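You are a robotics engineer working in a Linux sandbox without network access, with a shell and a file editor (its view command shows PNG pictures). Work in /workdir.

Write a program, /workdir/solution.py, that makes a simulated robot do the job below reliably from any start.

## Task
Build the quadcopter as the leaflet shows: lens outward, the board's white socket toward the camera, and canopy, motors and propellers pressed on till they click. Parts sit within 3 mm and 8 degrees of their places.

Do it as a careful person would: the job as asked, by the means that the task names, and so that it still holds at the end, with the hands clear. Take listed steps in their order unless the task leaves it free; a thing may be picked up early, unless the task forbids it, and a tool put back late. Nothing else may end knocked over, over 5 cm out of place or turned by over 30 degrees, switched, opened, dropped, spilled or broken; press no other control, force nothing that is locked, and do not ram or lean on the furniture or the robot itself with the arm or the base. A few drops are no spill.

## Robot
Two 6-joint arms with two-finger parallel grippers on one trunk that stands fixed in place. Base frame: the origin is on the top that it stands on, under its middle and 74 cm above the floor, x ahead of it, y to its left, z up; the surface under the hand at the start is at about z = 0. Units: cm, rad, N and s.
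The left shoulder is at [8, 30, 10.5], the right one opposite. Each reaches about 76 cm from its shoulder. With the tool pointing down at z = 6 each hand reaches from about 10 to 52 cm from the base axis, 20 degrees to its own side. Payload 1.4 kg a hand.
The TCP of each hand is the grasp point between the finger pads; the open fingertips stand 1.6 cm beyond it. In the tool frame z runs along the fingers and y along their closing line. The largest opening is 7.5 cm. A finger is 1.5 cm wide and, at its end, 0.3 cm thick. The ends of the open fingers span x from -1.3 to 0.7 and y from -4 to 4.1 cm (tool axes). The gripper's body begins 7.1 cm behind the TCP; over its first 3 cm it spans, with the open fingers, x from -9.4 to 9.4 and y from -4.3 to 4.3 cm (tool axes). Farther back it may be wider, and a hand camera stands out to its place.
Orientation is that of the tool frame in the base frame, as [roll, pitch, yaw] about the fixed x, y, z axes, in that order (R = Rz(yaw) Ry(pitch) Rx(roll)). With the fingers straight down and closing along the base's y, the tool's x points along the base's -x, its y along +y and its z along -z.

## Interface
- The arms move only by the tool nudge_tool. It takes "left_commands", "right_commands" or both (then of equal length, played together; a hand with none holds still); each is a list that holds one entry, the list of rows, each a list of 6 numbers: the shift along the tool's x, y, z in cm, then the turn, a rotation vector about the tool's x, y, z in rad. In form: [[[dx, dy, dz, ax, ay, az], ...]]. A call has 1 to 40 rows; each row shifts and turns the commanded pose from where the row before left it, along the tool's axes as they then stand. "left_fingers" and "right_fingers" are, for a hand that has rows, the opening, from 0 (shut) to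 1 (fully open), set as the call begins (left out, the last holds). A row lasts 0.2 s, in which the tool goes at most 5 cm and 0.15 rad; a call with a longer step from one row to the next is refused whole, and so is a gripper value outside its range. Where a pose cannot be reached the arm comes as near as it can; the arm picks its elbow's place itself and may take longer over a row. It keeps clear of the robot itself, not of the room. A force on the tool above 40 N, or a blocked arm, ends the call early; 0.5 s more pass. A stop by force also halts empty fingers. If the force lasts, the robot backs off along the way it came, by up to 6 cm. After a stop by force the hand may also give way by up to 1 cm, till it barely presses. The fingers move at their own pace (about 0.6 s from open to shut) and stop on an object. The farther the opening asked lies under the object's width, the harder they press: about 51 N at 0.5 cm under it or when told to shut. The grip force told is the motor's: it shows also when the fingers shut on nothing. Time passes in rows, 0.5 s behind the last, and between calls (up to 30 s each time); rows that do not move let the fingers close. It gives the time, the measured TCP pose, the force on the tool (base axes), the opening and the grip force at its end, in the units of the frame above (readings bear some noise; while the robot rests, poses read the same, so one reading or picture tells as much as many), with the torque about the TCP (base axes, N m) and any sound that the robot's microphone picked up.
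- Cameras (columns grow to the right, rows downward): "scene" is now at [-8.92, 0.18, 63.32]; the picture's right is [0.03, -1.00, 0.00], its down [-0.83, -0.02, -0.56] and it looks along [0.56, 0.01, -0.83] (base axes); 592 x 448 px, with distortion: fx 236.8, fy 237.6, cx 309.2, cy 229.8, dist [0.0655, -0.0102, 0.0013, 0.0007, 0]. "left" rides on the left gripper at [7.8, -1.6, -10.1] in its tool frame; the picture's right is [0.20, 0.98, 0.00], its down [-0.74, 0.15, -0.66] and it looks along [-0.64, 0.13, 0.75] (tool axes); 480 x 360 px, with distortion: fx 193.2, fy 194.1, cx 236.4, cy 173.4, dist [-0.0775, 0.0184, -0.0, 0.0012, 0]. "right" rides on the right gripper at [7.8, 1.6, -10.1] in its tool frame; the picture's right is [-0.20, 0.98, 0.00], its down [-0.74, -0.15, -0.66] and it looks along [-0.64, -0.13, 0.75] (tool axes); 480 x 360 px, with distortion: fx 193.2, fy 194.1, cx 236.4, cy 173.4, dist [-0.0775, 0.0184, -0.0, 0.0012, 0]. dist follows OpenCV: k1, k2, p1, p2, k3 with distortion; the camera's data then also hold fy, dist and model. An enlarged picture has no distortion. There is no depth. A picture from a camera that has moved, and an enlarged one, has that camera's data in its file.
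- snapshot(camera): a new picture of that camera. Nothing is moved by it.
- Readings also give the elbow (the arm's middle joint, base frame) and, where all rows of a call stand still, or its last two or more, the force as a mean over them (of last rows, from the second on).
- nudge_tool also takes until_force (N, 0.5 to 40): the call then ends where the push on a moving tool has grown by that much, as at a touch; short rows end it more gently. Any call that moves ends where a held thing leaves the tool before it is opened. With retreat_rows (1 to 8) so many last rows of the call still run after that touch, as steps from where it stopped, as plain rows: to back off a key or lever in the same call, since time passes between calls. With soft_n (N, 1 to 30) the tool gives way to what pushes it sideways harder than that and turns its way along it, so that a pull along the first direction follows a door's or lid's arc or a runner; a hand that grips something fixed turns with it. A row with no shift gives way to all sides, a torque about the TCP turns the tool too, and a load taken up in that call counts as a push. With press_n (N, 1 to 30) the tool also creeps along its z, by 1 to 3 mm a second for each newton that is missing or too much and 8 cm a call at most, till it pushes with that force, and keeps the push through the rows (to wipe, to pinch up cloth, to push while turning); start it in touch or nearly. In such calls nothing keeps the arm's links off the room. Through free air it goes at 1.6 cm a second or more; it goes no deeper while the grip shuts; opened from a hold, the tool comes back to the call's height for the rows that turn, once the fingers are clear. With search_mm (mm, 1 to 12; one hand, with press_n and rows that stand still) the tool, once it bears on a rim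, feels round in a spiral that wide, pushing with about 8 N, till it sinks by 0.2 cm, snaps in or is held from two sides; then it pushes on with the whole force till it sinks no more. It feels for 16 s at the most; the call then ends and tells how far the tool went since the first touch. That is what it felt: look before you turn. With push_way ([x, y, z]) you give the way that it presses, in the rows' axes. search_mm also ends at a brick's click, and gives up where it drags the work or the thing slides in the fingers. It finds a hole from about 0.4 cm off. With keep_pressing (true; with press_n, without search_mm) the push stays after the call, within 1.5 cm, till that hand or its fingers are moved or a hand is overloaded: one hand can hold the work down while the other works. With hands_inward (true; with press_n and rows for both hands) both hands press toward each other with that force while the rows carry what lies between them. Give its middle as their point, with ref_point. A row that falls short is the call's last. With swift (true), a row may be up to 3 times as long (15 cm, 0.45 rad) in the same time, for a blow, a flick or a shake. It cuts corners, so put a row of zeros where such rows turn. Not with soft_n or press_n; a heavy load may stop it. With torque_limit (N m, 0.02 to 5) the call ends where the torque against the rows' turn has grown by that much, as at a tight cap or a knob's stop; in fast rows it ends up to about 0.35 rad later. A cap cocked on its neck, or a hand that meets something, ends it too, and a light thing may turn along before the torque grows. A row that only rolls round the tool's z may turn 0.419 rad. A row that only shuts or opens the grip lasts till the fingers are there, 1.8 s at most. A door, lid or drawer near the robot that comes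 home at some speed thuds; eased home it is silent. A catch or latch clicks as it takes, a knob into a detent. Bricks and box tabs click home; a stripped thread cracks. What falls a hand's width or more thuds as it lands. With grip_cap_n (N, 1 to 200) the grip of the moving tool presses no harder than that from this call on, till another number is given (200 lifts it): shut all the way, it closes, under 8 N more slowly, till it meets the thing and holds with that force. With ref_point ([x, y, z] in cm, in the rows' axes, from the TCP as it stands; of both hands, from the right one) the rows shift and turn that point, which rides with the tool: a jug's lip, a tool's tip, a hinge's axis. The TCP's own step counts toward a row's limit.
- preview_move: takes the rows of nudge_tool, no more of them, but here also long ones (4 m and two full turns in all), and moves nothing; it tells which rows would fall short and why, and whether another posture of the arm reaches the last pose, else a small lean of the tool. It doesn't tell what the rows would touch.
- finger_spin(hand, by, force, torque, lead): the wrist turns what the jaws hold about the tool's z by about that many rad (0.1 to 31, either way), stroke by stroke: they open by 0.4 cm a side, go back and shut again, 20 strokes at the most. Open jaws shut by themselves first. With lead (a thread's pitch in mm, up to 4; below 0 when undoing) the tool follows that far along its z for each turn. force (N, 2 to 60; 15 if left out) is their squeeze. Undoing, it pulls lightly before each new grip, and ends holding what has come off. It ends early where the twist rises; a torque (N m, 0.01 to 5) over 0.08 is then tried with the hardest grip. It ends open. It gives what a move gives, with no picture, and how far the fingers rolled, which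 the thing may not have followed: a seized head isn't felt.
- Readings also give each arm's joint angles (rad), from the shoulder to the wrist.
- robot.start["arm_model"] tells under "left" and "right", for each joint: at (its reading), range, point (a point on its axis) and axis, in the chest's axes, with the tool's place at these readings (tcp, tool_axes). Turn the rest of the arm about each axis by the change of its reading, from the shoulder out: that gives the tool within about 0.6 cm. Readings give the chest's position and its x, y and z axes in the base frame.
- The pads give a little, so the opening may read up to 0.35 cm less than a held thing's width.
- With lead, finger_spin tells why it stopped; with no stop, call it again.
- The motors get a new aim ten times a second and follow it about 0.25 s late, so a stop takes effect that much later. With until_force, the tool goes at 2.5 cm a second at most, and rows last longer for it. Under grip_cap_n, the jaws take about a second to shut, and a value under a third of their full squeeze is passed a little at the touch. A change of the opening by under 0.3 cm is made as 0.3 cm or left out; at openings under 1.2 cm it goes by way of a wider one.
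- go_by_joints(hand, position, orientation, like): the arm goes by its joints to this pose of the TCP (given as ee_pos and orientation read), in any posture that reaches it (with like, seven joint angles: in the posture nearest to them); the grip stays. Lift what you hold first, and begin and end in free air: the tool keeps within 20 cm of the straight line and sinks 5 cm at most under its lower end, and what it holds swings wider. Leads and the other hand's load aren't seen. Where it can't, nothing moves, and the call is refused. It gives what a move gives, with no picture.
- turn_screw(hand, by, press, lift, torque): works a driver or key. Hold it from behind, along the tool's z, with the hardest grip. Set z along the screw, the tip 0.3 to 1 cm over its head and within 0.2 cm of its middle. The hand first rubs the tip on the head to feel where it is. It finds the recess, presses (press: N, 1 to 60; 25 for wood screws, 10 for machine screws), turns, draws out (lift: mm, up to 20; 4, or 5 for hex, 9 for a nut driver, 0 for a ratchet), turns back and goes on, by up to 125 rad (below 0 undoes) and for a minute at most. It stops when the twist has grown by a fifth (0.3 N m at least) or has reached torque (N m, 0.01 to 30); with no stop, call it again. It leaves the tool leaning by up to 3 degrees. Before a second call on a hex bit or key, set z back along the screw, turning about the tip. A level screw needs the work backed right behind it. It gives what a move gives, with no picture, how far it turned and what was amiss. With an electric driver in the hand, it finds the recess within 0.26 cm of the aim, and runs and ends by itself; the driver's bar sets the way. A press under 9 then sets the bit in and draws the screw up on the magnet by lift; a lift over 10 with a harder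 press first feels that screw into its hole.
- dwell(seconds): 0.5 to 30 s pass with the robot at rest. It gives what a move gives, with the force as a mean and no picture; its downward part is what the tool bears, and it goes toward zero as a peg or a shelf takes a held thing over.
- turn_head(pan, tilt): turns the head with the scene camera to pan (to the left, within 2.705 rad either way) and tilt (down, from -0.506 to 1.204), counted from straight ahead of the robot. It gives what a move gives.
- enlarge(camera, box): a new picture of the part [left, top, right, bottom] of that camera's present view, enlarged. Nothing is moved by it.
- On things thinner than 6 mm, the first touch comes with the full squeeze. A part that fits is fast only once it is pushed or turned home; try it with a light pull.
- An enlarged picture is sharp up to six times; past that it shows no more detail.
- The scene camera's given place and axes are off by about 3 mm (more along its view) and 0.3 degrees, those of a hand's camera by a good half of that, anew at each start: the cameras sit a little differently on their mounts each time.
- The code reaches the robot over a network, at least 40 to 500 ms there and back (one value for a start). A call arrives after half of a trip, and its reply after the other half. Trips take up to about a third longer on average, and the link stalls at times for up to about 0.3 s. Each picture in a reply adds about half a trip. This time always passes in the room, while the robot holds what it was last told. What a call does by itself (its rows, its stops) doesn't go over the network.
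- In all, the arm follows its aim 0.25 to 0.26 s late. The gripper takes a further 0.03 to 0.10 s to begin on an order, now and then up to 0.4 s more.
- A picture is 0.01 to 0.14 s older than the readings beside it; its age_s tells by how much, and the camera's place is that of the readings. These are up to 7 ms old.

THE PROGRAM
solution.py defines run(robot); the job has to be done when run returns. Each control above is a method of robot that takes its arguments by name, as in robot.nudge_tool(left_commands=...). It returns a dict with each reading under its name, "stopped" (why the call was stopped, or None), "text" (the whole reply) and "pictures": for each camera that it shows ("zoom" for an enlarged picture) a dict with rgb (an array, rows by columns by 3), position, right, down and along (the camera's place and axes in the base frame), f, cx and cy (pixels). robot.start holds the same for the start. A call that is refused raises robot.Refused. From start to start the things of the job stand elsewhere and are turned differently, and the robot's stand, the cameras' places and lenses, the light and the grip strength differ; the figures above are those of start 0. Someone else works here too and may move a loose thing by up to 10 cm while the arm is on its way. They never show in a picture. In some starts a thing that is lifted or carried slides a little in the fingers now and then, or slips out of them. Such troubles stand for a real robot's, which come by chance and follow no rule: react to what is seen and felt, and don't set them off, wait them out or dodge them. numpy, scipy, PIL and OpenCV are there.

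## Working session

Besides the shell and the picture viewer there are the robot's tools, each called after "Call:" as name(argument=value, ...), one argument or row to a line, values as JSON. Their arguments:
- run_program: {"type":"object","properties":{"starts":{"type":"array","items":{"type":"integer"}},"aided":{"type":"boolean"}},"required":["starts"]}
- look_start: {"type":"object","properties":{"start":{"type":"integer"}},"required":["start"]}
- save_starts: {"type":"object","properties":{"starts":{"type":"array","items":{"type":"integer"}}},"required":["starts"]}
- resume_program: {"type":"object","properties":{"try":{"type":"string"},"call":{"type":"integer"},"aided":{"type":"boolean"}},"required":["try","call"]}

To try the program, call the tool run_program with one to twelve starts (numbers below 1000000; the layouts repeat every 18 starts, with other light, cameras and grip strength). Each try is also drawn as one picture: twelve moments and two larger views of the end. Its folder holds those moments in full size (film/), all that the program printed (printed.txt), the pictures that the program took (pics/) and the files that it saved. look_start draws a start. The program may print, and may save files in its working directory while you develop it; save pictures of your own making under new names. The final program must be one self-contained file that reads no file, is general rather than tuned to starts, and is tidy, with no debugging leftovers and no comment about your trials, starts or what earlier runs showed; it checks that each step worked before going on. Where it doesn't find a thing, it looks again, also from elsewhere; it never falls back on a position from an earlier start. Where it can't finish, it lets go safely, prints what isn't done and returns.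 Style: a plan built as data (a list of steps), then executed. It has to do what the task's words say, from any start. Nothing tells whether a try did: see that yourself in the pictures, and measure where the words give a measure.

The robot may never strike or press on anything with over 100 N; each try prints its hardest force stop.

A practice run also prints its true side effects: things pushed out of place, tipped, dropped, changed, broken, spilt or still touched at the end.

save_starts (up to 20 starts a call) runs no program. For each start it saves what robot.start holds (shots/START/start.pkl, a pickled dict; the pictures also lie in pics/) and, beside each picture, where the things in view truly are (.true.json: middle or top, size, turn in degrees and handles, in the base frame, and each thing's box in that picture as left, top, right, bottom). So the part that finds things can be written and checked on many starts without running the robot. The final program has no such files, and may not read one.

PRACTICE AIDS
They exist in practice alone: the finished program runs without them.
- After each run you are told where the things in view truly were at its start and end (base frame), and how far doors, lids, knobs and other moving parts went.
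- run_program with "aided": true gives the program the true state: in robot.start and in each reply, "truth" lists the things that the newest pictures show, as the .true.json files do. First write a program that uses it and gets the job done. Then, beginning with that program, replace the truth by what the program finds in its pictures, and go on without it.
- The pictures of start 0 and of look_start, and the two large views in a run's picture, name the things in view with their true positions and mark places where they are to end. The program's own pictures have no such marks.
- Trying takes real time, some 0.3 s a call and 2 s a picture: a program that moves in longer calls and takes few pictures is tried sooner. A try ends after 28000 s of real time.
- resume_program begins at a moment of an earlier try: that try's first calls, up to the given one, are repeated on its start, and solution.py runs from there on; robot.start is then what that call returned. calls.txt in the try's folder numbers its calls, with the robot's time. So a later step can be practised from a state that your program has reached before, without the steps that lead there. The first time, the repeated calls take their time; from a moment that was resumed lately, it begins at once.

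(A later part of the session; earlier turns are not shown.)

```bash
cd /workdir; cat src/e_planning.py
```

```text
# ---------------------------------------------------------------- things, and ways to take and move them

class Thing:
    """Something on the bench. A part that is built in has a seat: its pose in the frame."""

    def __init__(self, kind, place, shape=None):
        self.kind, self.place, self.shape, self.seat = kind, place, shape or SHAPES[kind], None

    @property
    def middle(self):
        return apply(self.place, self.shape.middle)

    @property
    def body(self):
        return self.shape, self.place


# holds: the tool's yaw in the part, the point between the pads, the part's width there, and a cost.
# turns: how many turns about z leave the part the same. foot: half the size of what goes into the seat.
# Heights over the seat: proud, where it rests before it clicks; mouth, where it meets the rim; clear, where it is free.
Kind = namedtuple("Kind", "holds turns foot proud mouth clear")
ACROSS_X, ACROSS_Y = PI / 2, 0.0
PROPELLER = Kind([(ACROSS_Y, (0, 0, 0.85), 1.5, 0)], 2, (0.25, 0.25), 0.13, 0.8, 1.9)
KINDS = {
    "battery": Kind([(ACROSS_X, (0, -0.4, 1.15), 2.5, 0), (ACROSS_Y, (0, 0, 1.15), 5.5, 3)],
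                    2, (1.25, 2.75), 0, 0.5, 3.0),
    "board": Kind([(k * ACROSS_X, (0, 0, 1.0), 1.78, 0) for k in (-1, 1)]
                  + [(k * PI, (0, 0, 1.0), 1.58, 0.2) for k in (0, 1)], 1, (1.85, 1.85), 0, 0.55, 1.7),
    "canopy": Kind([(ACROSS_X, (0, 0, 1.3), 5.0, 0)], 4, (2.2, 2.2), 0.13, 0.38, 2.3),
    "camera": Kind([(k * ACROSS_X, (0, 0, z), 1.9, cost) for k in (-1, 1) for z, cost in ((1.75, 0), (1.3, 0.5))]
                   + [(k * PI, (0, -0.5, 1.5), 2.6, 9) for k in (0, 1)], 1, (0.95, 0.8), 0, 0.82, 1.9),
    "motor": Kind([(ACROSS_Y, (0, 0, 1.8), 1.8, 0), (ACROSS_Y, (0, 0, 1.2), 1.8, 0.3)], 24, (0.7, 0.7), 0.13, 0.84, 2.0),
    "orange": PROPELLER, "blue": PROPELLER}
PROPELLERS = ("orange", "blue")
PAD = np.array([0.03, 0, 1.05])  # the middle of the pads' round ends, in the tool's axes
HOVER, GAP_TO_TAKE, GAP_TO_LEAVE = 4.0, 0.8, 0.35

Grasp = namedtuple("Grasp", "tool width cost")
Move = namedtuple("Move", "cost arm grasp start end rest")  # the part's poses when taken, let go and at rest


@lru_cache(maxsize=None)
def grasps_of(kind):
    return [Grasp(pose(point, down(yaw) @ rot_y(lean)) @ pose(-PAD), width, cost)
            for yaw, point, width, cost in KINDS[kind].holds for lean in np.radians(np.arange(-180, 180, 6))]


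def twins(kind, place):
    turns = KINDS[kind].turns
    return [place @ pose(turn=rot_z(2 * PI * k / turns)) for k in range(turns)]


def lattice(xs, ys, zs, pitch):
    axes = [np.linspace(a, b, int((b - a) / pitch) + 2) for a, b in (xs, ys, zs)]
    points = np.stack(np.meshgrid(*axes), -1).reshape(-1, 3)
    return points[((points == points.min(0)) | (points == points.max(0))).any(1)]


@lru_cache(maxsize=64)
def hand_points(sign, opening):
    """Points all over a hand, in the tool's axes."""
    cuts = np.array(FINGER_CUTS)[::-1]
    levels = np.r_[np.arange(1.6, -1.5, -0.3), np.arange(-2, -6.1, -1.0)]
    front, rear, pad, back = (np.interp(levels, cuts[:, 0], column) for column in cuts.T[1:])
    fingers = [np.c_[front + share * (rear - front), s * (opening / 2 + y), levels]
               for s in (-1, 1) for y in (pad, back) for share in (0, 0.5, 1)]
    return np.vstack(fingers + [lattice((-9.4, 0.7), both(4.3), (-10.1, -7.1), 1.6),
                                lattice((-8, -0.8), both(3.6), (-27, -10.1), 4),
                                lattice((6.5, 10.2), (-1.6 * sign - 2, -1.6 * sign + 2), (-13, -9.3), 2)])


def distance_to(points, things, enough):
    for thing in things:
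        near = points[np.linalg.norm(points - thing.middle, axis=1) < thing.shape.radius + enough]
        if len(near):
            enough = thing.shape.distance(apply(inv(thing.place), near), enough)
    return enough


def clearance(points, things, enough):
    """How near points come to the bench or a thing on it, if nearer than enough."""
    return distance_to(points, things, min(enough, float(points[:, 2].min())))


def lean_of(tool):
    return PI - tilt_of(tool)


def levelled(turn):
    """A part's attitude, set right so that the axis that is nearest to upright stands upright."""
    axis = np.argmax(np.abs(turn[2]))
    return turn_onto(turn[:, axis] * np.sign(turn[2, axis]), UP) @ turn


def laid(shape, turn, x, y):
    """The pose of a shape that lies on the bench with its middle over x, y."""
    corners = (shape.corners - shape.middle) @ turn.T
    return pose((x, y, -corners[:, 2].min()), turn) @ pose(-shape.middle)


def is_upright(place):
    return tilt_of(place) < 0.7


def fence(things):
    """Walls round the things on the bench: the hands keep inside them, as nothing is known of what lies beyond."""
    middles = np.array([thing.middle for thing in things])
    far = max(thing.middle[0] + (7 if thing.kind == "leaflet" else 12) for thing in things)
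    right, left = min(middles[:, 1].min() - 15, -43), max(middles[:, 1].max() + 15, 43)
    xs, ys = (-40, 110), both(110)
    return Shape([Solid(box(x, y, (0, 90)), "wall") for x, y in (((far, 110), ys), (xs, (-110, right)), (xs, (left, 110)))])


def lifted(arm, joints, height, inward):
    """Joints for the same tool turn at a height at least, and as much nearer to the shoulder as that needs."""
    tool = arm.tool_at(joints)
    home = np.r_[(shoulder(arm.sign) - apply(tool, -HAND))[:2], 0]
    for way in np.minimum(np.arange(inward, inward + 30, 1.5), max(norm(home) - 14, 0)):
        joints = arm.joints_for(pose(way * unit(home) + max(height - tool[2, 3], 0) * UP) @ tool)
        if room(joints) > 0.02:
            break
    return np.clip(joints, LOWEST, HIGHEST)


def route(arm, end, things, pace):
    """Joints along a way through free air, for the hand and what it holds."""
    points = hand_points(arm.sign, round(arm.width, 1))
    if arm.load:
        points = np.vstack([points, apply(arm.grip, arm.load.shape.outer)])
    things = [thing for thing in things if thing is not arm.load]

    def free(joints):
        cloud = apply(arm.tool_at(joints), points)
        return min(distance_to(cloud, things, 2.0), cloud[:, 2].min() - 1.8)

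    start = arm.joints
    first, last = (min(free(joints) - 0.2, 1.7) for joints in (start, end))
    for inward, height in itertools.product((0, 6, 14), (0, 7, 9.5, 13, 18, 26)):
        marks = [start, lifted(arm, start, height, inward), lifted(arm, end, height, inward), end]
        legs = list(zip(marks, marks[1:]))
        if all(free(joints) > needed for leg, needed in zip(legs, (first, 1.7, last)) for joints in arm.arc(*leg, 1.2)):
            return [joints for a, b in legs if norm(a - b) > 1e-4 for joints in arm.arc(a, b, pace)] or [end]
    raise Trouble(f"there is no free way for the {arm.side} arm")


def reach_cost(arm, tool, lean_price):
    """What speaks against working at a pose as far as the arm alone goes; infinite where it cannot."""
    if tool[2, 2] > -0.7 or abs(tool[2, 1]) > 0.42:
        return np.inf
    if min(arm.sign * tool[1, 3], arm.sign * apply(tool, -HAND)[1]) < -19:  # the other arm is parked there
        return np.inf
    spare = min(room(arm.joints_for(tool)), room(arm.joints_for(raised(tool, HOVER))) + 0.03)
    if spare < 0.05:
        return np.inf
    return (lean_price * lean_of(tool) ** 2 + 12 * tool[2, 1] ** 2 + 6 * max(0.25 - spare, 0)
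            + norm(tool[:2, 3] - shoulder(arm.sign)[:2]) / 50)


def crowding_cost(arm, tool, width, gap, things, wanted):
    """What speaks against a pose as far as the things round the hand go; infinite where it would touch one."""
    shut, opened = (hand_points(arm.sign, round(min(w, 7.5), 1)) for w in (width, width + 2 * gap))
    tips = np.tile(shut[:, 2] > -1.5, 5)
    points = np.vstack([apply(tool, shut)] + [apply(raised(tool, height), opened) for height in (0, 1, 2.2, HOVER)])
    far = clearance(points[~tips], things, 1.5)
    near = clearance(points[tips], things, wanted) if far > 0.5 else 0
    return 3 * (1 - near / wanted) + 2 * (1.5 - far) if near > 0.08 else np.inf


def cheapest(options, further_cost, limit=np.inf, enough=8):
    """The best of some (cost, ...) once a further cost, dear to work out, is added; None if there is none."""
    best = None
    for option in sorted(options, key=cost_of):
        if option[0] >= limit or not enough:
            break
        total = option[0] + further_cost(*option[1:])
        enough -= total < np.inf
        if total < limit:
            limit, best = total, (total, *option[1:])
    return best


def cost_of(option):
    return option[0] if option else np.inf


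class Planner:
    """Finds the next move that brings a part nearer to its seat: into it, or to a free spot."""

    def __init__(self, arms, part, seat, things):
        self.arms, self.part, self.seat = arms, part, seat
        self.things = [thing for thing in things if thing is not part]
        self.grasps, self.prospects = grasps_of(part.kind), {}
        self.seatings = [(found[0] + grasp.cost, arm, grasp, found[1])
                         for arm in arms for grasp in self.grasps if lean_of(grasp.tool) < 0.6
                         if (found := self.best_twin(arm, grasp, seat, GAP_TO_LEAVE, 0.3, 8.0))]

    def next_move(self):
        place = self.part.place
        if not is_upright(place):
            return self.set_down(place, turning=True) or self.set_down(place)
        move = self.direct(place)
        return self.set_down(place, limit=cost_of(move) - 2.5) or move

    def best_twin(self, arm, grasp, place, gap, wanted, lean_price):
        def crowding(twin):
            return crowding_cost(arm, twin @ grasp.tool, grasp.width, gap, self.things, wanted)

        return cheapest([(reach_cost(arm, twin @ grasp.tool, lean_price), twin)
                         for twin in twins(self.part.kind, place)], crowding)

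    def taking(self, arm, grasp, place):
        return self.best_twin(arm, grasp, place, GAP_TO_TAKE, 0.5, 1.0)

    def direct(self, place):
        best = cheapest(self.seatings, lambda arm, grasp, seat: cost_of(self.taking(arm, grasp, place)), enough=30)
        if not best:
            return None
        cost, arm, grasp, seat = best
        return Move(cost, arm, grasp, self.taking(arm, grasp, place)[1], seat, None)

    def spots(self):
        """Free places on the bench between the arms, the roomiest and nearest first."""
        radius = np.linalg.norm(self.part.shape.corners[:, :2], axis=1).max()
        rated = []
        for x, y in itertools.product(np.arange(14, 46, 2.0), np.arange(-34, 35, 2.0)):
            free = distance_to(np.array([[x, y, 0.5], [x, y, 1.4]]), self.things, radius + 5) - radius
            way = norm(self.part.middle[:2] - (x, y)) + norm(self.seat[:2, 3] - (x, y))
            rated.append((way / 40 + 0.5 * (5 - free) if free > 1.5 else np.inf, x, y))
        chosen = []
        for cost, x, y in sorted(rated):
            if cost < np.inf and all(np.hypot(x - a, y - b) > 5 for _, a, b in chosen):
                chosen.append((cost, x, y))
        return chosen

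    @staticmethod
    def attitudes(grasp, start, turning):
        """(cost, attitude when let go, attitude at rest). A part that is let go at a slant settles on its face."""
        turn = levelled(start[:3, :3])
        if not turning:
            return [(0.0, turn, turn)]
        axis = turn @ grasp.tool[:3, 1]
        senses = [s for s in (-1, 1) if (rot(s * PI / 2 * axis) @ turn)[2, 2] > turn[2, 2] + 0.5]
        options = [(12 * slant ** 2, rot(s * (PI / 2 - slant) * axis) @ turn, rot(s * PI / 2 * axis) @ turn)
                   for s in senses for slant in (0.1, 0.2, 0.3, 0.4)]
        return [option for option in options if (option[1] @ grasp.tool[:3, :3])[2, 2] < -0.7]

    def takings(self, place, turning):
        return sorted(((found[0] + grasp.cost + slant_cost, arm, grasp, found[1], turn, rest)
                       for arm in self.arms for grasp in self.grasps if (found := self.taking(arm, grasp, place))
                       for slant_cost, turn, rest in self.attitudes(grasp, found[1], turning)), key=cost_of)

    def prospect(self, rest):
        """What the next move from a pose of rest would cost."""
        key = min(tuple(twin.round(1).ravel()) for twin in twins(self.part.kind, rest))
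        if key not in self.prospects:
            self.prospects[key] = (cost_of(self.direct(rest)) if is_upright(rest)
                                   else min(map(cost_of, self.takings(rest, True)), default=np.inf))
        return self.prospects[key]

    def set_down(self, place, turning=False, limit=np.inf):
        """The best move to a free spot, with or without a quarter turn toward upright, if it costs under limit."""
        def landing(arm, grasp, start, end, rest):
            cost = crowding_cost(arm, end @ grasp.tool, grasp.width, GAP_TO_LEAVE, self.things, 0.5)
            return cost if cost == np.inf else cost + min(self.prospect(rest), 20 if turning else np.inf)

        if limit < 7:
            return None
        takings, best, finds = self.takings(place, turning), None, 0
        takings = [option for arm in self.arms for option in [o for o in takings if o[1] is arm][:8]]
        for spot_cost, x, y in self.spots():
            options = []
            for (cost, arm, grasp, start, turn, rest), yaw in itertools.product(takings, np.arange(12) * PI / 6):
                end = laid(self.part.shape, rot_z(yaw) @ turn, x, y)
                options.append((cost + spot_cost + reach_cost(arm, end @ grasp.tool, 1.0),
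                                arm, grasp, start, end, laid(self.part.shape, rot_z(yaw) @ rest, x, y)))
            if found := cheapest(options, landing, limit):
                best, limit = Move(*found), found[0]
            finds += limit < 22
            if finds == 5:
                break
        return best

    def put_away(self, arm):
        """The best move to a free spot for the part as an arm holds it now."""
        def landing(end):
            return crowding_cost(arm, end @ grasp.tool, grasp.width, GAP_TO_LEAVE, self.things, 0.5)

        grasp, turn = Grasp(inv(arm.grip), arm.held_width, 0), levelled((arm.tool @ arm.grip)[:3, :3])
        ends = [(cost, laid(self.part.shape, rot_z(yaw) @ turn, x, y))
                for cost, x, y in self.spots() for yaw in np.arange(12) * PI / 6]
        best = cheapest([(cost + reach_cost(arm, end @ grasp.tool, 1.0), end) for cost, end in ends], landing)
        return best and Move(best[0], arm, grasp, self.part.place, best[1], best[1])
```

```bash
cd /workdir; cat src/f_survey.py src/g_bench.py
```

```text
# ---------------------------------------------------------------- recognising things in a picture

# paint gives a kind away, on an area in cm2 at least; a sighting of it needs a least score;
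# ways: the attitudes in which it can lie, each with the yaw after which it looks the same again.
Looks = namedtuple("Looks", "paint area least ways")
FLAT, ON_SIDE, ON_END, OVER = np.eye(3), rot_y(PI / 2), rot_x(PI / 2), rot_x(PI)
PROPELLER_WAYS = [(FLAT, PI), (ON_END, 2 * PI), (OVER, PI)]
LOOKS = {
    "frame": Looks("teal", 12, 0.45, [(FLAT, 2 * PI)]),
    "plank": Looks("pine", 40, 0.45, [(FLAT, PI)]),
    "battery": Looks("yellow", 2, 0.4, [(FLAT, PI), (ON_SIDE, PI), (ON_END, PI)]),
    "board": Looks("green", 2, 0.35, [(FLAT, 2 * PI)]),
    "canopy": Looks("white", 5, 0.65, [(FLAT, PI / 2), (ON_END, 2 * PI), (OVER, PI / 2)]),
    "camera": Looks("grey", 1.5, 0.55, [(turn, 2 * PI) for turn in (FLAT, ON_SIDE, ON_SIDE.T, ON_END.T, OVER)]),
    "motor": Looks("red", 0.5, 0.38, [(FLAT, 0), (ON_SIDE, 2 * PI)]),
    "orange": Looks("orange", 1.5, 0.45, PROPELLER_WAYS), "blue": Looks("blue", 1.5, 0.45, PROPELLER_WAYS)}
SEEN = ("frame", "plank", "rest", *KINDS)
Sighting = namedtuple("Sighting", "score pose")


def stitched(tiles):
    """One picture from enlarged ones of a camera that stood still."""
    f = tiles[0]["f"]
    first = np.min([-np.array([t["cx"], t["cy"]]) * f / t["f"] for t in tiles], 0)
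    last = np.max([(np.array(t["rgb"].shape[1::-1]) - (t["cx"], t["cy"])) * f / t["f"] for t in tiles], 0)
    width, height = (last - first).astype(int)
    rgb = np.zeros((height, width, 3), np.uint8)
    for t in tiles:
        shift = -(np.array([t["cx"], t["cy"]]) - 0.5) * f / t["f"] - first - 0.5
        cv2.warpAffine(np.asarray(t["rgb"], np.uint8), np.c_[np.eye(2) * f / t["f"], shift], (width, height), rgb,
                       cv2.INTER_LINEAR, cv2.BORDER_TRANSPARENT)
    return dict(tiles[0], rgb=rgb, cx=-first[0], cy=-first[1])


def mesh(xs, ys):
    return np.stack(np.meshgrid(xs, ys), -1)


def bench_pixels(picture, xs, ys):
    return picture.project(np.dstack([mesh(xs, ys), np.zeros((len(ys), len(xs)))]))


def balanced(data, hidden=()):
    """A picture whose brightness and colour cast are set by the wood of the bench."""
    picture = Picture(data)
    pixels = bench_pixels(picture, np.arange(10.0, 45), np.arange(-40.0, 40))
    wood = sample(picture.rgb, pixels)[picture.inside(pixels)]
    gain = np.array([114, 84, 54]) / np.maximum(np.median(wood, axis=0), 1) if len(wood) > 50 else np.ones(3)
    return Picture(data, gain.mean() * np.clip(gain / gain.mean(), 0.88, 1.12), hidden)


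def leaflet_in(picture):
    """Finds the leaflet by the straight white edge that it stands on, which is nearer than that of the wall."""
    xs, ys = np.arange(25, 75, 0.25), np.arange(-60, 60, 0.25)
    white = sample(picture.paint("white"), bench_pixels(picture, xs, ys))
    edge = np.roll(cv2.blur(white, (6, 1)), -6, 1) - np.roll(cv2.blur(white, (6, 1)), 6, 1)
    length = cv2.blur(edge, (1, 168))
    beyond = sum(np.roll(cv2.blur(np.abs(edge), (1, 16)), shift, 0) for shift in both(94))
    scores = np.where(length > 0.35, length - 0.1 * beyond - 0.02 * xs, -9)
    row, column = np.unravel_index(scores.argmax(), scores.shape)
    if length[row, column] < 0.35:
        return None
    start = pose((xs[column] + 9.65, ys[row], 0))
    return fit_edges([picture], SHAPES["leaflet"], start, np.array([1, 2, 0.01, 0.001, 0.001, 0.05]), (), (14, 7, 4)).pose


def rest_under(picture, board):
    """The rest that a board lies on, if the picture shows one; the board was taken to lie on the bench."""
    x, y, height = picture.on_level(picture.project(board[:3, 3]), 1.3)
    start = pose((x, y, 0), board[:3, :3])
    fit = fit_edges([picture], SHAPES["rest"], start, np.array([0.3, 0.3, 0.01, 0.001, 0.001, 0.05]),
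                    [(SHAPES["board"], raised(start, height))], (5, 3))
    log('rest', fit.match)
    return fit.pose if fit.match > 0.3 else None


def uncovered(picture, things):
    """Where a picture shows something other than these things and what rides with its camera."""
    masks = {}
    for kind, (shape, place) in [(t.kind, t.body) for t in things] + [("hand", body) for body in picture.hidden]:
        for solid in shape.solids * (kind not in ("fence", "rest")):
            corners = apply(place, solid.corners)
            if apply(inv(picture.pose), corners)[:, 2].min() > 1:
                paint = solid.paint if kind in SEEN else None
                if paint not in masks:
                    masks[paint] = np.zeros(picture.rgb.shape[:2], np.uint8)
                cv2.fillConvexPoly(masks[paint], cv2.convexHull(picture.project(corners).round().astype(np.int32)), 1)
    free = picture.rgb.max(-1) > 0
    for paint, mask in masks.items():
        if paint is None or paint in PAINTS and paint != "pine":
            free &= ~((cv2.dilate(mask, np.ones((5, 5), np.uint8)) > 0) & (paint is None or picture.paint(paint) > 0.2))
    return np.uint8(free)


class Patch:
    """The part of a picture round a pixel, to try there how well a kind of thing explains its colours."""

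    def __init__(self, picture, kind, pixel, known, riders=()):
        self.picture, self.kind, self.shape, self.riders = picture, kind, SHAPES[kind], riders
        self.others = [thing.body for thing in known if thing.kind in SEEN]
        self.pixel, self.floor = pixel, 0.0
        if kind in KINDS:
            depth = picture.look_up(pixel[None], self.others)[0][0]
            self.floor = (picture.pose[2, 3] + depth * picture.rays(pixel)[2]) if depth < np.inf else 0.0
        self.scale = picture.scale(picture.on_level(pixel, self.floor + self.shape.middle[2]))
        self.pitch = max(self.shape.radius * self.scale / 36, 1.0)
        self.play, rim, size = (int(length * self.scale / self.pitch) + 1
                                for length in (0.35 * self.shape.radius + 0.8, 0.4, 1.25 * self.shape.radius))
        self.brush = np.ones((2 * rim + 1, 2 * rim + 1), np.uint8)
        half = size + rim + self.play
        self.grid = pixel + self.pitch * mesh(*[np.arange(-half, half + 1)] * 2)
        self.free = np.float32(sample(uncovered(picture, known), self.grid) * picture.inside(self.grid))
        self.maps = {}

    def paint(self, name):
        if name not in self.maps:
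            self.maps[name] = sample(self.picture.paint(name), self.grid)
        return self.maps[name]

    def place(self, turn, pixel):
        level = laid(self.shape, turn, 0, 0)
        x, y, _ = self.picture.on_level(pixel, apply(level, self.shape.middle)[2] + self.floor)
        return pose((x, y, self.floor)) @ level

    def rate(self, place):
        """The area that a pose explains, less what speaks against it, at the best shift; its own area; that shift."""
        window = self.grid[self.play:-self.play, self.play:-self.play]
        offset = self.picture.project(apply(place, self.shape.middle)) - self.pixel
        bodies = [(self.shape, place)] + [(shape, place @ seat) for shape, seat in self.riders]
        paints = self.picture.look_up(window.reshape(-1, 2) + offset, bodies)[2].reshape(window.shape[:2])
        covered = np.float32(paints != "")
        ring = cv2.dilate(covered, self.brush) - covered
        scores = -cv2.matchTemplate(self.paint(LOOKS[self.kind].paint) * self.free, ring, cv2.TM_CCORR)
        for name in PAINTS.keys() & set(paints[covered > 0].tolist()):
            scores += cv2.matchTemplate((2 * self.paint(name) - 1) * self.free, np.float32(paints == name), cv2.TM_CCORR)
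        row, column = np.unravel_index(scores.argmax(), scores.shape)
        shown = (covered * self.free[row:row + len(covered), column:column + len(covered)]).sum()
        shift = self.pitch * (np.array([column, row]) - self.play)
        return scores.max(), max(shown, 0.4 * covered.sum(), 1), self.pixel + shift

    def guesses(self):
        """(score, area, pose) for the yaws and attitudes that explain more than their neighbours do, best first."""
        found = []
        for attitude, period in LOOKS[self.kind].ways:
            yaws = np.arange(0, max(period - 0.01, 0.01), PI / (24 if self.shape.radius > 4 else 12))
            turns = [rot_z(yaw) @ attitude for yaw in yaws]
            rated = [self.rate(self.place(turn, self.pixel)) for turn in turns]
            found += [(score, area, self.place(turns[k], pixel)) for k, (score, area, pixel) in enumerate(rated)
                      if score >= max(rated[k - 1][0], rated[(k + 1) % len(rated)][0])]
        return sorted(found, key=lambda guess: -guess[0])

    def best(self, rise=0.02):
        """The pose that fits colours and edges best. rise: how unsure the height of the bench is in this picture."""
        guesses, sightings = self.guesses(), []
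        top, area, _ = guesses[0]
        slant = 0.15 if self.kind in PROPELLERS or self.floor > 1.4 else 0.05 * rise
        doubt = np.array([1, 1, rise + 2 * slant, slant, slant, 0.2])
        reach = round((0.3 + 0.05 * self.shape.radius) * self.scale) + 1
        for score, _, start in guesses[:6]:
            if score > max(0.5 * top, 0.1 * area):
                others = self.others + [(shape, start @ seat) for shape, seat in self.riders]
                fit = fit_edges([self.picture], self.shape, start, doubt, others, (reach, max(reach // 2, 3), 3))
                unusual = self.kind != "motor" and not is_upright(start)
                sightings.append(Sighting((self.rate(fit.pose)[0] / area + fit.match) / 2 - 0.1 * unusual, fit.pose))
                log('guess', self.kind, sightings[-1].score, 2 * sightings[-1].score - fit.match, fit.match, fit.pose)
        return max(sightings, key=lambda sighting: sighting.score, default=Sighting(0, None))


def blobs(picture, kind, known):
    """The middles of the unexplained patches of a kind's paint that are on the bench and about its size."""
    looks, shape = LOOKS[kind], SHAPES[kind]
    mask = (picture.paint(looks.paint, 1.5) > 0.6) * uncovered(picture, known)
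    _, _, stats, pixels = cv2.connectedComponentsWithStats(mask)
    points = picture.on_level(pixels[1:], shape.middle[2])
    return [tuple(pixel) for count, pixel, point in zip(stats[1:, cv2.CC_STAT_AREA], pixels[1:], points)
            if looks.area < count / picture.scale(point) ** 2 < 12 * shape.radius ** 2
            and -8 < point[0] < 66 and abs(point[1]) < 58]


def sightings_of(picture, kind, count, known, riders=(), rise=0.02):
    """Up to count things of a kind in a picture, other than the known ones."""
    found, rated = [], {}
    while len(found) < count:
        pixels = blobs(picture, kind, known)
        for pixel in set(pixels) - rated.keys():
            rated[pixel] = Patch(picture, kind, np.array(pixel), known, riders).best(rise)
        best = max((rated[pixel] for pixel in pixels), key=lambda sighting: sighting.score, default=Sighting(0, None))
        if best.score < LOOKS[kind].least:
            break
        found.append(best)
        known = known + [Thing(kind, best.pose)]
    return found
# ---------------------------------------------------------------- what the robot knows of the bench

class Bench:
    """The things on the bench as last seen, and the ways to look at them."""

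    def __init__(self, robot, stock):
        self.robot, self.stock = robot, stock
        self.arms = [Arm(robot, side, robot.start["pictures"][side]) for side in SIDES]
        self.lens = robot.start["pictures"]["scene"]
        self.scene_camera = Picture(self.lens).pose
        self.things, self.frame = [Thing("robot", pose())], None

    def of_kind(self, kind):
        return [thing for thing in self.things if thing.kind == kind]

    def missing(self):
        return [kind for kind, count in self.stock.items() if len(self.of_kind(kind)) < count]

    def near(self, thing):
        """What may hide a part of a thing."""
        return [other for other in self.things if other is not thing and other.kind in SEEN
                and norm(other.middle - thing.middle) < other.shape.radius + thing.shape.radius + 3]

    def others(self, thing):
        return [other.body for other in self.near(thing)]

    def put_frame(self, place):
        self.frame.place = place
        for thing in self.things:
            if thing.seat is not None:
                thing.place = place @ thing.seat

    def park(self, arm):
        if np.abs(arm.joints - PARKED).max() > 0.1:
            arm.follow(route(arm, PARKED, self.things, 4.5))

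    def travel(self, arm, tool, **options):
        self.park(self.arms[arm is self.arms[0]])
        arm.follow(route(arm, arm.joints_for(tool), self.things, 3.0 if arm.load else 4.5), **options)
        if arm.load:
            arm.load.place = arm.tool @ arm.grip

    def hover_over(self, arm, point, height, roll, lean):
        """Takes an open hand high over a point, or as near to that as it gets."""
        turn = down(np.arctan2(*(point[:2] - shoulder(arm.sign)[:2])[::-1]) + roll) @ rot_y(lean)
        view = lifted(arm, arm.joints_for(pose(point + 3 * turn[:, 0] + height * UP, turn)), height, 0)
        self.travel(arm, arm.tool_at(view), opening=7.5)

    # the whole bench

    def scene_view(self, boxes):
        return stitched([self.robot.enlarge(camera="scene", box=part)["pictures"]["zoom"] for part in boxes])

    def overview(self):
        corners = raw_pixels(self.lens, self.scene_camera, [(x, y, 0) for x in (-4, 27, 58) for y in (-52, 0, 52)])
        return balanced(self.scene_view(tile_boxes(self.lens, corners, 4)))

    @staticmethod
    def hand_overview(arm):
        boxes = tile_boxes(arm.lens, [(3, 3), np.array(arm.lens["rgb"].shape[1::-1]) - 3], 2)
        return balanced(stitched([arm.enlarged(part) for part in boxes]), [arm.fingers])

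    def note_frame(self, picture, rise=0.02):
        """Looks for the frame, with what is built into it, in a picture. Tells whether it is there."""
        riders = [(thing.shape, thing.seat) for thing in self.things if thing.seat is not None]
        known = [thing for thing in self.things if thing is not self.frame and thing.seat is None]
        for sighting in sightings_of(picture, "frame", 1, known, riders, rise):
            if not self.frame:
                self.frame = Thing("frame", sighting.pose)
                self.things.append(self.frame)
            shift, turn = sighting.pose[:2, 3] - self.frame.place[:2, 3], yaw_of(inv(self.frame.place) @ sighting.pose)
            if norm(shift) > 0.7 or abs(wrap(turn, PI)) > 0.04:
                self.put_frame(sighting.pose)
            return True
        return False

    def note_parts(self, picture, rise=0.02):
        for kind in sorted(self.missing(), key=lambda k: LOOKS[k].paint == "grey"):  # other parts have grey on them too
            count = self.stock[kind] - len(self.of_kind(kind))
            self.things += [Thing(kind, s.pose) for s in sightings_of(picture, kind, count, self.things, (), rise)]

    def note_furniture(self, picture):
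        if not self.of_kind("leaflet") and (leaflet := leaflet_in(picture)) is not None:
            self.things.append(Thing("leaflet", leaflet))
        known = [thing for thing in self.things if thing.kind != "plank"]
        for plank in sightings_of(picture, "plank", 1, known):
            self.things = known + [Thing("plank", plank.pose)]
        if not self.frame and not self.of_kind("rest"):
            for board in sightings_of(picture, "board", 1, self.things):
                if (rest := rest_under(picture, board.pose)) is not None:
                    self.things.append(Thing("rest", rest))

    def look_over(self):
        """Finds anew, with the scene camera, all that is not built in."""
        for arm in self.arms:
            self.park(arm)
        picture = self.overview()
        self.things = [t for t in self.things if t.seat is not None or t.kind not in ("fence", *KINDS)]
        self.note_furniture(picture)
        seen = self.note_frame(picture)
        self.note_parts(picture)
        self.things.append(Thing("fence", pose(), fence(self.things)))
        log('survey', picture, self.things)
        if not seen and not any(self.note_frame(view, 0.5) for view in self.tour()):
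            raise Trouble("the frame is not to be seen")

    def tour(self):
        """Pictures of the bench from the hands' cameras, beginning with what the arms hide from the scene camera."""
        for (x, y), arm, roll in itertools.product(((22, 30), (22, 8), (40, 10), (38, 34)), self.arms, (1.2, -1.2)):
            try:
                self.hover_over(arm, np.array([x, arm.sign * y, 0.0]), 15, roll, 0)
            except Trouble:
                continue
            yield self.hand_overview(arm)

    def look_for_missing(self):
        views = self.tour()
        while self.missing() and (view := next(views, None)):
            self.note_parts(view, 0.3)
            log('survey', view, self.things)

    # single things

    def find(self, arm, thing, span, doubt):
        """Fits a thing that lies within span of where it is thought to be."""
        others, shape = self.others(thing), thing.shape
        wide = arm.look(thing.middle, 2 * (shape.radius + span))
        start, _ = slide_onto(wide, shape, thing.place, span, others)
        fit = fit_edges([wide], shape, start, doubt, others, (18, 9, 4), thing.place)
        log('find', thing.kind, fit, thing.place, wide, shape, others)
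        if fit.match < 0.55 or fit.seen < 30:
            raise Trouble(f"the {thing.kind} is not where it was")
        return fit.pose

    def find_frame(self, arm):
        self.put_frame(self.find(arm, self.frame, 1.5, np.array([1, 1, 0.4, 0.02, 0.02, 0.05])))

    def recognise(self, arm, part):
        """Finds out afresh how a loose part under a hand lies."""
        picture = arm.look(part.middle, 2 * part.shape.radius + 4)
        sighting = Patch(picture, part.kind, picture.project(part.middle), self.near(part)).best(0.3)
        log('recognise', part.kind, Fit(part.place if sighting.pose is None else sighting.pose, sighting.score, 0, 0), part.place, picture, part.shape, self.others(part))
        if sighting.score < 0.4:
            raise Trouble(f"the {part.kind} is not where it was")
        return min(twins(part.kind, sighting.pose), key=lambda twin: norm(step_between(part.place, twin)[3:]))

    def refit(self, picture, thing, doubt, reaches=(12, 6, 3)):
        others = self.others(thing)
        fit = fit_edges([picture], thing.shape, thing.place, doubt, others, reaches)
        log('refit', thing.kind, fit, thing.place, picture, thing.shape, others)
        if fit.match < 0.4 or fit.seen < 30:
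            raise Trouble(f"the {thing.kind} is not where it should be")
        return fit.pose

    def touch_up(self, picture, thing, doubt):
        """A better pose for a thing that has just been seen well, or else the old one."""
        others = self.others(thing)
        start, _ = slide_onto(picture, thing.shape, thing.place, 0.5, others)
        fit = fit_edges([picture], thing.shape, start, doubt, others, (10, 5, 3), thing.place)
        log('touch', thing.kind, fit, thing.place, picture, thing.shape, others)
        return fit.pose if fit.match > 0.4 and norm(fit.pose[:3, 3] - thing.place[:3, 3]) < 0.7 else thing.place

    # the arms' errors

    @staticmethod
    def find_mount(arm):
        """Learns how a hand's camera sits from its picture of the fingers."""
        picture, shape = arm.look(apply(arm.tool, (0, 0, -0.5)), 9), finger_shape(round(arm.width, 2), "black", 6)
        picture.hidden = []
        fit = fit_edges([picture], shape, arm.tool, np.array([0.2] * 3 + [0.003] * 3))
        log('fingers', arm.side, fit, arm.tool, picture, shape, [])
        if fit.match > 0.3:
            arm.mount = inv(fit.pose) @ picture.pose

    def calibrate(self, side):
        """Learns the errors of an arm's readings from three views of the frame, which has to stay put meanwhile."""
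        arm, true = self.arms[list(SIDES).index(side)], self.frame.place
        arm.errors, arm.doubt, arm.mount = np.zeros(9), FIRST_DOUBT.copy(), MOUNTS[side]
        for k, view in enumerate(((13, 0, 0), (9, 1.1, 0.15), (9, -1.1, -0.15))):
            self.hover_over(arm, true[:3, 3], *view)
            if k == 0:
                self.find_mount(arm)
            seen = self.find(arm, self.frame, 4.5 if k == 0 else 2.5, np.array([3, 3, 2, 0.08, 0.08, 0.1]))
            arm.learn(seen, true, [0.12, 0.12, 0.08, 0.005, 0.005, 0.008])
            log('errors', np.degrees(arm.errors[:6]), arm.errors[6:])
        self.park(arm)
        picture = Picture(self.scene_view([zoom_box(self.lens, self.scene_camera, self.frame.middle, 28)]))
        moved = step_between(true, self.refit(picture, self.frame, np.array([1, 1, 0.02, 0.001, 0.001, 0.1]), (8, 4, 3)))
        if norm(moved[:2]) > 0.25 or abs(moved[5]) > 0.025:
            raise Trouble("the frame has been moved")
```

```bash
cd /workdir; cat src/h_hands.py src/i_job.py
```

```text
# ---------------------------------------------------------------- taking, setting down and building in

GRIP = 35  # N
TOUCH, STIFFNESS = 3.5, 25  # N that tell a touch, and N for each cm that a hand is told to go beyond it


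def doubt_in_hand(tool, place, spreads):
    """The covariance of a held part's pose, from its spreads along the tool's axes and about the pads."""
    carry = np.kron(np.eye(2), tool[:3, :3])
    carry[:3, 3:] = np.cross(tool[:3, :3].T, place[:3, 3] - apply(tool, PAD)).T
    return carry @ np.diag(np.square(spreads)) @ carry.T


def is_holding(arm):
    return bool(arm.load) and arm.width > arm.held_width - 0.3


class Aims:
    """The odds of where a mouth lies, round where it is seen."""

    def __init__(self):
        ticks = np.linspace(-0.24, 0.24, 33)
        self.spots = mesh(ticks, ticks)
        self.odds = 1 / (1 + (self.spots ** 2).sum(-1) / 0.07 ** 2) ** 2

    def after_miss(self, landed):
        self.odds *= 1 - 0.8 * np.exp(-(np.linalg.norm(self.spots - landed, axis=-1) / 0.055) ** 4)
        return self.spots.reshape(-1, 2)[cv2.GaussianBlur(self.odds, (0, 0), 3).argmax()]


class Hands(Bench):
    """What the two arms can do with the things on the bench."""

    # the part in the hand

    @staticmethod
    def look_at_load(arm):
        return arm.look(apply(arm.tool @ arm.grip, arm.load.shape.middle), 2 * arm.load.shape.radius + 1.2)

    def fit_load(self, arm, picture, spreads, search=False):
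        """Fits the held part. With search, it is also looked for where it may have slid or swung to."""
        part, tool = arm.load, arm.tool
        if not is_holding(arm):
            raise Trouble(f"the {part.kind} slipped out of the fingers")
        part.place, others = tool @ arm.grip, self.others(part)
        doubt = doubt_in_hand(tool, part.place, spreads)
        fit = fit_edges([picture], part.shape, part.place, doubt, others, (12, 6, 3))
        if search:
            for swing in (0, -0.15, 0.15, -0.35, 0.35):
                start = tool @ pose(PAD, rot_y(swing)) @ pose(-PAD) @ arm.grip
                start, _ = slide_onto(picture, part.shape, start, 0.8, others)
                other = fit_edges([picture], part.shape, start, doubt * 4, others, (18, 9, 4, 3), part.place)
                fit = other if other.match > fit.match + 0.03 else fit
        log('search' if search else 'load', part.kind, fit, part.place, picture, part.shape, others)
        return fit

    def slide_of_load(self, arm, picture, search=False):
        """How far the held part has slid in a picture, and its fit."""
        part, fit = arm.load, self.fit_load(arm, picture, [0.1, 0.03, 0.1, 0.01, 0.1, 0.01], search)
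        before, after = (picture.project(apply(t, part.shape.outer)) for t in (part.place, fit.pose))
        slide = np.linalg.norm(after - before, axis=1).mean() / picture.scale(part.middle)
        log('slide', slide)
        return slide, fit

    def check_load(self, arm, picture=None):
        """Makes sure that the part is still held, and notes it if it has slid."""
        if picture:
            slide, fit = self.slide_of_load(arm, picture)
            if slide < 0.05 and fit.match > 0.4:
                return
        picture = self.look_at_load(arm)
        slide, fit = self.slide_of_load(arm, picture)
        if slide > 0.1 or fit.match < 0.45:
            slide, fit = self.slide_of_load(arm, picture, search=True)
        if fit.match < 0.35:
            raise Trouble(f"the {arm.load.kind} has shifted in the fingers")
        if slide > 0.03:
            arm.load.place, arm.grip = fit.pose, inv(arm.tool) @ fit.pose

    # taking and setting down

    def has_room(self, arm, tool, width, gap, part):
        things = [thing for thing in self.things if thing is not part]
        return room(arm.joints_for(tool)) > 0 and crowding_cost(arm, tool, width, gap, things, 0.5) < np.inf

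    def reach_for(self, move, part):
        """Hovers over a part and looks at it. Tells whether it lies as the move was planned for."""
        arm, grasp, part.place = move.arm, move.grasp, move.start
        self.travel(arm, raised(part.place @ grasp.tool, HOVER), opening=grasp.width + 2 * GAP_TO_TAKE)
        part.place = self.recognise(arm, part)
        return (norm(step_between(move.start, part.place)[3:]) < 0.2
                and self.has_room(arm, part.place @ grasp.tool, grasp.width, GAP_TO_TAKE, part))

    def take(self, move, part):
        arm, grasp = move.arm, move.grasp
        slant = 0.1 if part.kind in PROPELLERS or part.place[2, 3] > 1.6 else 0.015
        for height in (0.9, 0, 0, 0, 0):
            arm.glide(raised(part.place @ grasp.tool, height))
            picture = arm.look(part.middle, 2 * part.shape.radius + 1.2)
            part.place = self.touch_up(picture, part, np.array([0.2, 0.2, 0.15, slant, slant, 0.05]))
            miss = step_between(arm.tool, part.place @ grasp.tool)
            log('miss', miss[:3], np.degrees(miss[3:]))
            if norm(miss[:2]) < 0.2 and abs(miss[2]) < 0.12:
                break
        arm.shut(GRIP)
        if abs(arm.width - grasp.width + 0.1) > 0.3:
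            raise Trouble(f"the fingers did not close on the {part.kind}")
        arm.load, arm.grip, arm.held_width = part, inv(arm.tool) @ part.place, arm.width
        arm.grip[1, 3] -= apply(arm.grip, apply(grasp.tool, PAD))[1]
        arm.rise(HOVER)
        picture, spreads = self.look_at_load(arm), [0.1, 0.1, 0.1, 0.015, 0.03, 0.05]
        fit = self.fit_load(arm, picture, spreads)
        if fit.match < 0.45 or norm(fit.pose[:3, 3] - part.place[:3, 3]) > 0.15:
            fit = self.fit_load(arm, picture, spreads, search=True)
        if fit.match < 0.35:
            raise Trouble(f"the {part.kind} is not held as it should be")
        arm.grip = inv(arm.tool) @ fit.pose
        log('grip', step_between(inv(grasp.tool), arm.grip))

    @staticmethod
    def let_go(arm):
        arm.open(arm.width + 2 * GAP_TO_LEAVE + 0.1)
        arm.load = None
        arm.rise(HOVER)

    @staticmethod
    def push(arm, force, rows=8):
        arm.send([STILL] * rows, press_n=force, push_way=[float(v) for v in -arm.tool[2, :3]])

    def land(self, move):
        """Feels the way down to the bench with the held part, and leaves it there."""
        arm, part = move.arm, move.arm.load
        lowest = apply(move.end, part.shape.outer)[:, 2].min()
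        arm.glide(raised(move.end @ inv(arm.grip), 0.6 - lowest), until_force=12)
        self.push(arm, 2)
        log('landed', step_between(move.end, arm.tool @ arm.grip))
        self.let_go(arm)
        part.place = move.rest

    def set_down(self, move):
        arm, part = move.arm, move.arm.load
        self.travel(arm, raised(move.end @ inv(arm.grip), HOVER))
        self.check_load(arm)
        self.land(move)
        part.place = self.recognise(arm, part)

    def put_away(self, arm):
        """Lays the held part on a free spot. As the frame may have been moved, it is looked for first."""
        part = arm.load
        arm.rise(max(7.5 - apply(arm.tool @ arm.grip, part.shape.outer)[:, 2].min(), 0.1))
        part.place = arm.tool @ arm.grip
        if not self.note_frame(self.hand_overview(arm), 0.3):
            self.note_frame(self.overview())
        move = Planner([], part, self.frame.place, self.things).put_away(arm)
        if not move:
            raise Trouble(f"there is no free spot for the {part.kind}")
        self.travel(arm, raised(move.end @ inv(arm.grip), HOVER))
        self.land(move)

    def free_hands(self):
        for arm in self.arms:
            if is_holding(arm):
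                self.put_away(arm)
            elif arm.load or arm.tool[2, 3] < 8:
                self.let_go(arm)

    # building in

    def see_load(self, arm, seat):
        """The held part's pose in the frame, as the hand's camera sees the two now."""
        arm.load.place = arm.tool @ arm.grip
        picture = arm.look(apply(self.frame.place, seat[:3, 3] * 0.75), 12)
        self.put_frame(self.refit(picture, self.frame, np.array([0.3, 0.3, 0.1, 0.004, 0.004, 0.03])))
        self.check_load(arm, picture)
        place = inv(self.frame.place) @ arm.tool @ arm.grip
        log('miss', step_between(seat, place)[:3], np.degrees(step_between(seat, place)[3:]), 'F', arm.force)
        return place

    def hold_over(self, arm, seat, height):
        arm.come_down(raised(self.frame.place @ seat, height) @ inv(arm.grip), 0.9)

    def line_up(self, arm, seat, height, allowed):
        for _ in range(3):
            self.hold_over(arm, seat, height)
            if norm(step_between(seat, self.see_load(arm, seat))[:2]) < allowed:
                break

    @staticmethod
    def sink(arm, floor, free):
        """Goes down till the load bears on something or is as low as floor; free is the force read in free air."""
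        for _ in range(int(((arm.tool @ arm.grip)[2, 3] - floor) / 0.2) + 3):
            if arm.force[2] - free > TOUCH or (arm.tool @ arm.grip)[2, 3] < floor:
                break
            arm.rise(-0.2)

    def enter(self, arm, seat):
        """Gets the part into its seat. Each touch on the rim tells its true height and one place where the mouth isn't."""
        part, kind = arm.load, KINDS[arm.load.kind]
        self.line_up(arm, seat, kind.clear, 0.3)
        self.line_up(arm, seat, kind.mouth + 0.35, 0.15)
        free, aims, aim, height = arm.force[2], Aims(), seat, kind.mouth - 0.2
        for _ in range(14):
            self.hold_over(arm, aim, height)
            self.sink(arm, (self.frame.place @ aim)[2, 3] - 0.2, free)
            place = self.see_load(arm, seat)
            top = (place[2, 3] - seat[2, 3]) + np.abs(place[2, :2]) @ kind.foot
            log('ENTER', part.kind, top)
            if top < (kind.mouth + kind.proud) / 2:
                return free
            sight = place[:3, 3] - apply(inv(self.frame.place) @ arm.tool, arm.mount[:3, 3])
            seeming = pose(sight / sight[2] * np.clip(top - kind.mouth, -0.25, 0.25)) @ seat
            aim = pose((*aims.after_miss(place[:2, 3] - seeming[:2, 3]), 0)) @ seeming
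            height = kind.mouth + np.clip((arm.force[2] - free - TOUCH) / STIFFNESS, 0, 0.3)
            log('blocked at', place[:2, 3] - seeming[:2, 3], 'next', aim[:2, 3] - seeming[:2, 3])
        raise Trouble(f"the {part.kind} does not go in")

    def click(self, arm):
        """Presses ever harder till the part is heard to click."""
        for force in (12, 20, 30):
            if "snap" not in arm.heard:
                self.push(arm, force)
        self.push(arm, 1)
        if "snap" not in arm.heard:
            arm.send(arm.rows_through(arm.line(arm.tool, raised(arm.tool, -2), 0.15)), until_force=36)
            self.push(arm, 1)
        if "snap" not in arm.heard:
            raise Trouble(f"the {arm.load.kind} does not click")

    def check_seated(self, arm, part):
        """Looks at a part that has been let go in its seat, and notes just where it sits."""
        self.find_frame(arm)
        picture = arm.look(part.middle, 2 * part.shape.radius + 1.5)
        miss = step_between(part.place, self.refit(picture, part, np.array([0.2] * 3 + [0.1] * 3), (16, 8, 4)))
        log('SEATED', part.kind, miss[:3], np.degrees(miss[3:]))
        if norm(miss[:2]) > 0.25 or abs(miss[2]) > 0.25 or norm(miss[3:5]) > 0.06 or abs(miss[5]) > 0.1:
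            raise Trouble(f"the {part.kind} does not sit right")
        part.place = self.refit(picture, part, np.array([0.1, 0.1, 0.005, 0.001, 0.001, 0.03]))
        part.seat = inv(self.frame.place) @ part.place

    def build_in(self, move):
        arm, part, seat = move.arm, move.arm.load, inv(self.frame.place) @ move.end
        clicks = KINDS[part.kind].proud > 0
        self.travel(arm, raised(move.end @ inv(arm.grip), HOVER))
        self.check_load(arm)
        self.find_frame(arm)
        if not self.has_room(arm, self.frame.place @ seat @ inv(arm.grip), arm.width, 0.2, part):
            raise Trouble(f"the {part.kind} does not go in as it is held")
        arm.heard = ""
        free = self.enter(arm, seat)
        if clicks:
            self.click(arm)
        else:
            arm.rise(np.clip((arm.force[2] - free) / STIFFNESS, 0, 0.3))
        part.seat, arm.load = seat, None
        self.put_frame(self.frame.place)
        self.let_go(arm)
        try:
            self.check_seated(arm, part)
        except Trouble:
            if not clicks:  # what has clicked is home, and would not come off again without the frame
                part.seat = None
                raise
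# ---------------------------------------------------------------- the job

Step = namedtuple("Step", "name action arguments")
ATTEMPTS = 8


class Job(Hands):
    """The kinds of step that the plan is made of."""

    def built_in(self, kind, place):
        return [part for part in self.of_kind(kind) if part.seat is not None and norm(part.seat[:2, 3] - place[:2]) < 1]

    def next_move(self, kind, seat):
        loose = [part for part in self.of_kind(kind) if part.seat is None]
        for part in sorted(loose, key=lambda p: (not is_upright(p.place), norm(p.middle - seat[:3, 3]))):
            if move := Planner(self.arms, part, seat, self.things).next_move():
                log('MOVE', move.arm.side, move.rest is not None, np.degrees(lean_of(move.start @ move.grasp.tool)), np.degrees(lean_of(move.end @ move.grasp.tool)), move.cost)
                return part, move
        raise Trouble(f"no {kind} is within reach" if loose else f"no {kind} is to be seen")

    def build(self, kind, place, base=None):
        """Builds a part in at a place in the frame, or squarely on the base part that sits there."""
        place, yaw = np.array(place, float), 0.0
        for part in self.built_in(base, place):
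            place[:2], yaw = part.seat[:2, 3], 0 if base == "motor" else yaw_of(part.seat)
        for _ in range(8):
            if self.built_in(kind, place):
                return
            part, move = self.next_move(kind, self.frame.place @ pose(place, rot_z(yaw)))
            if self.reach_for(move, part):
                self.take(move, part)
                if move.rest is None:
                    self.build_in(move)
                else:
                    self.set_down(move)
        if not self.built_in(kind, place):
            raise Trouble(f"no way was found to get the {kind} to its place")

    def check_all(self):
        """With the hands clear: the quadcopter is there as a whole, and no part of it lies about."""
        for arm in self.arms:
            self.park(arm)
        picture = self.overview()
        if not self.note_frame(picture):
            raise Trouble("the quadcopter is not to be seen")
        log('survey', picture, self.things)
        for kind in self.stock:
            if sightings_of(picture, kind, 1, self.things):
                raise Trouble(f"a loose {kind} lies on the bench")

    def start_afresh(self):
        self.free_hands()
        self.look_over()
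        if all(arm.errors.any() for arm in self.arms):
            self.look_for_missing()

    def see_through(self, step):
        """Does a step, starting afresh after each trouble. Tells whether it got done."""
        for attempt in range(ATTEMPTS):
            try:
                if attempt:
                    self.start_afresh()
                step.action(self, *step.arguments)
                return True
            except Trouble as trouble:
                print(f"{step.name}: {trouble}")
                log('Trouble', trouble)
        return False

    def give_up(self):
        for tidy in (self.free_hands, *(partial(self.park, arm) for arm in self.arms)):
            try:
                tidy()
            except Trouble as trouble:
                print(f"while clearing away: {trouble}")


# The corners of the frame as seen with its nose ahead, and the colour of the propeller on each.
ROTORS = [("front right", -CUP, -CUP, "orange"), ("front left", CUP, -CUP, "blue"),
          ("rear left", CUP, CUP, "orange"), ("rear right", -CUP, CUP, "blue")]
PLAN = [
    Step("look over the bench", Job.look_over, ()),
    *(Step(f"calibrate the {side} arm", Job.calibrate, (side,)) for side in SIDES),
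    Step("look for hidden parts", Job.look_for_missing, ()),
    Step("battery into its tray", Job.build, ("battery", (0, 0, DECK))),
    Step("board onto the posts, socket to the nose", Job.build, ("board", (0, 0, 3.43))),
    Step("canopy over the board", Job.build, ("canopy", (0, 0, 3.2), "board")),
    Step("camera into its pocket, lens outward", Job.build, ("camera", (0, POCKET, DECK))),
    *(Step(f"{name} motor", Job.build, ("motor", (x, y, 1.6))) for name, x, y, _ in ROTORS),
    *(Step(f"{name} propeller", Job.build, (colour, (x, y, 3.8), "motor")) for name, x, y, colour in ROTORS),
    Step("check the whole, hands clear", Job.check_all, ())]


def run(robot):
    job = Job(robot, Counter(step.arguments[0] for step in PLAN if step.action is Job.build))
    for index, step in enumerate(PLAN):
        log('=====', step.name, job)
        if not job.see_through(step):
            job.give_up()
            print("Not done:", "; ".join(step.name for step in PLAN[index:]))
            return
    print("The quadcopter is built.")
```

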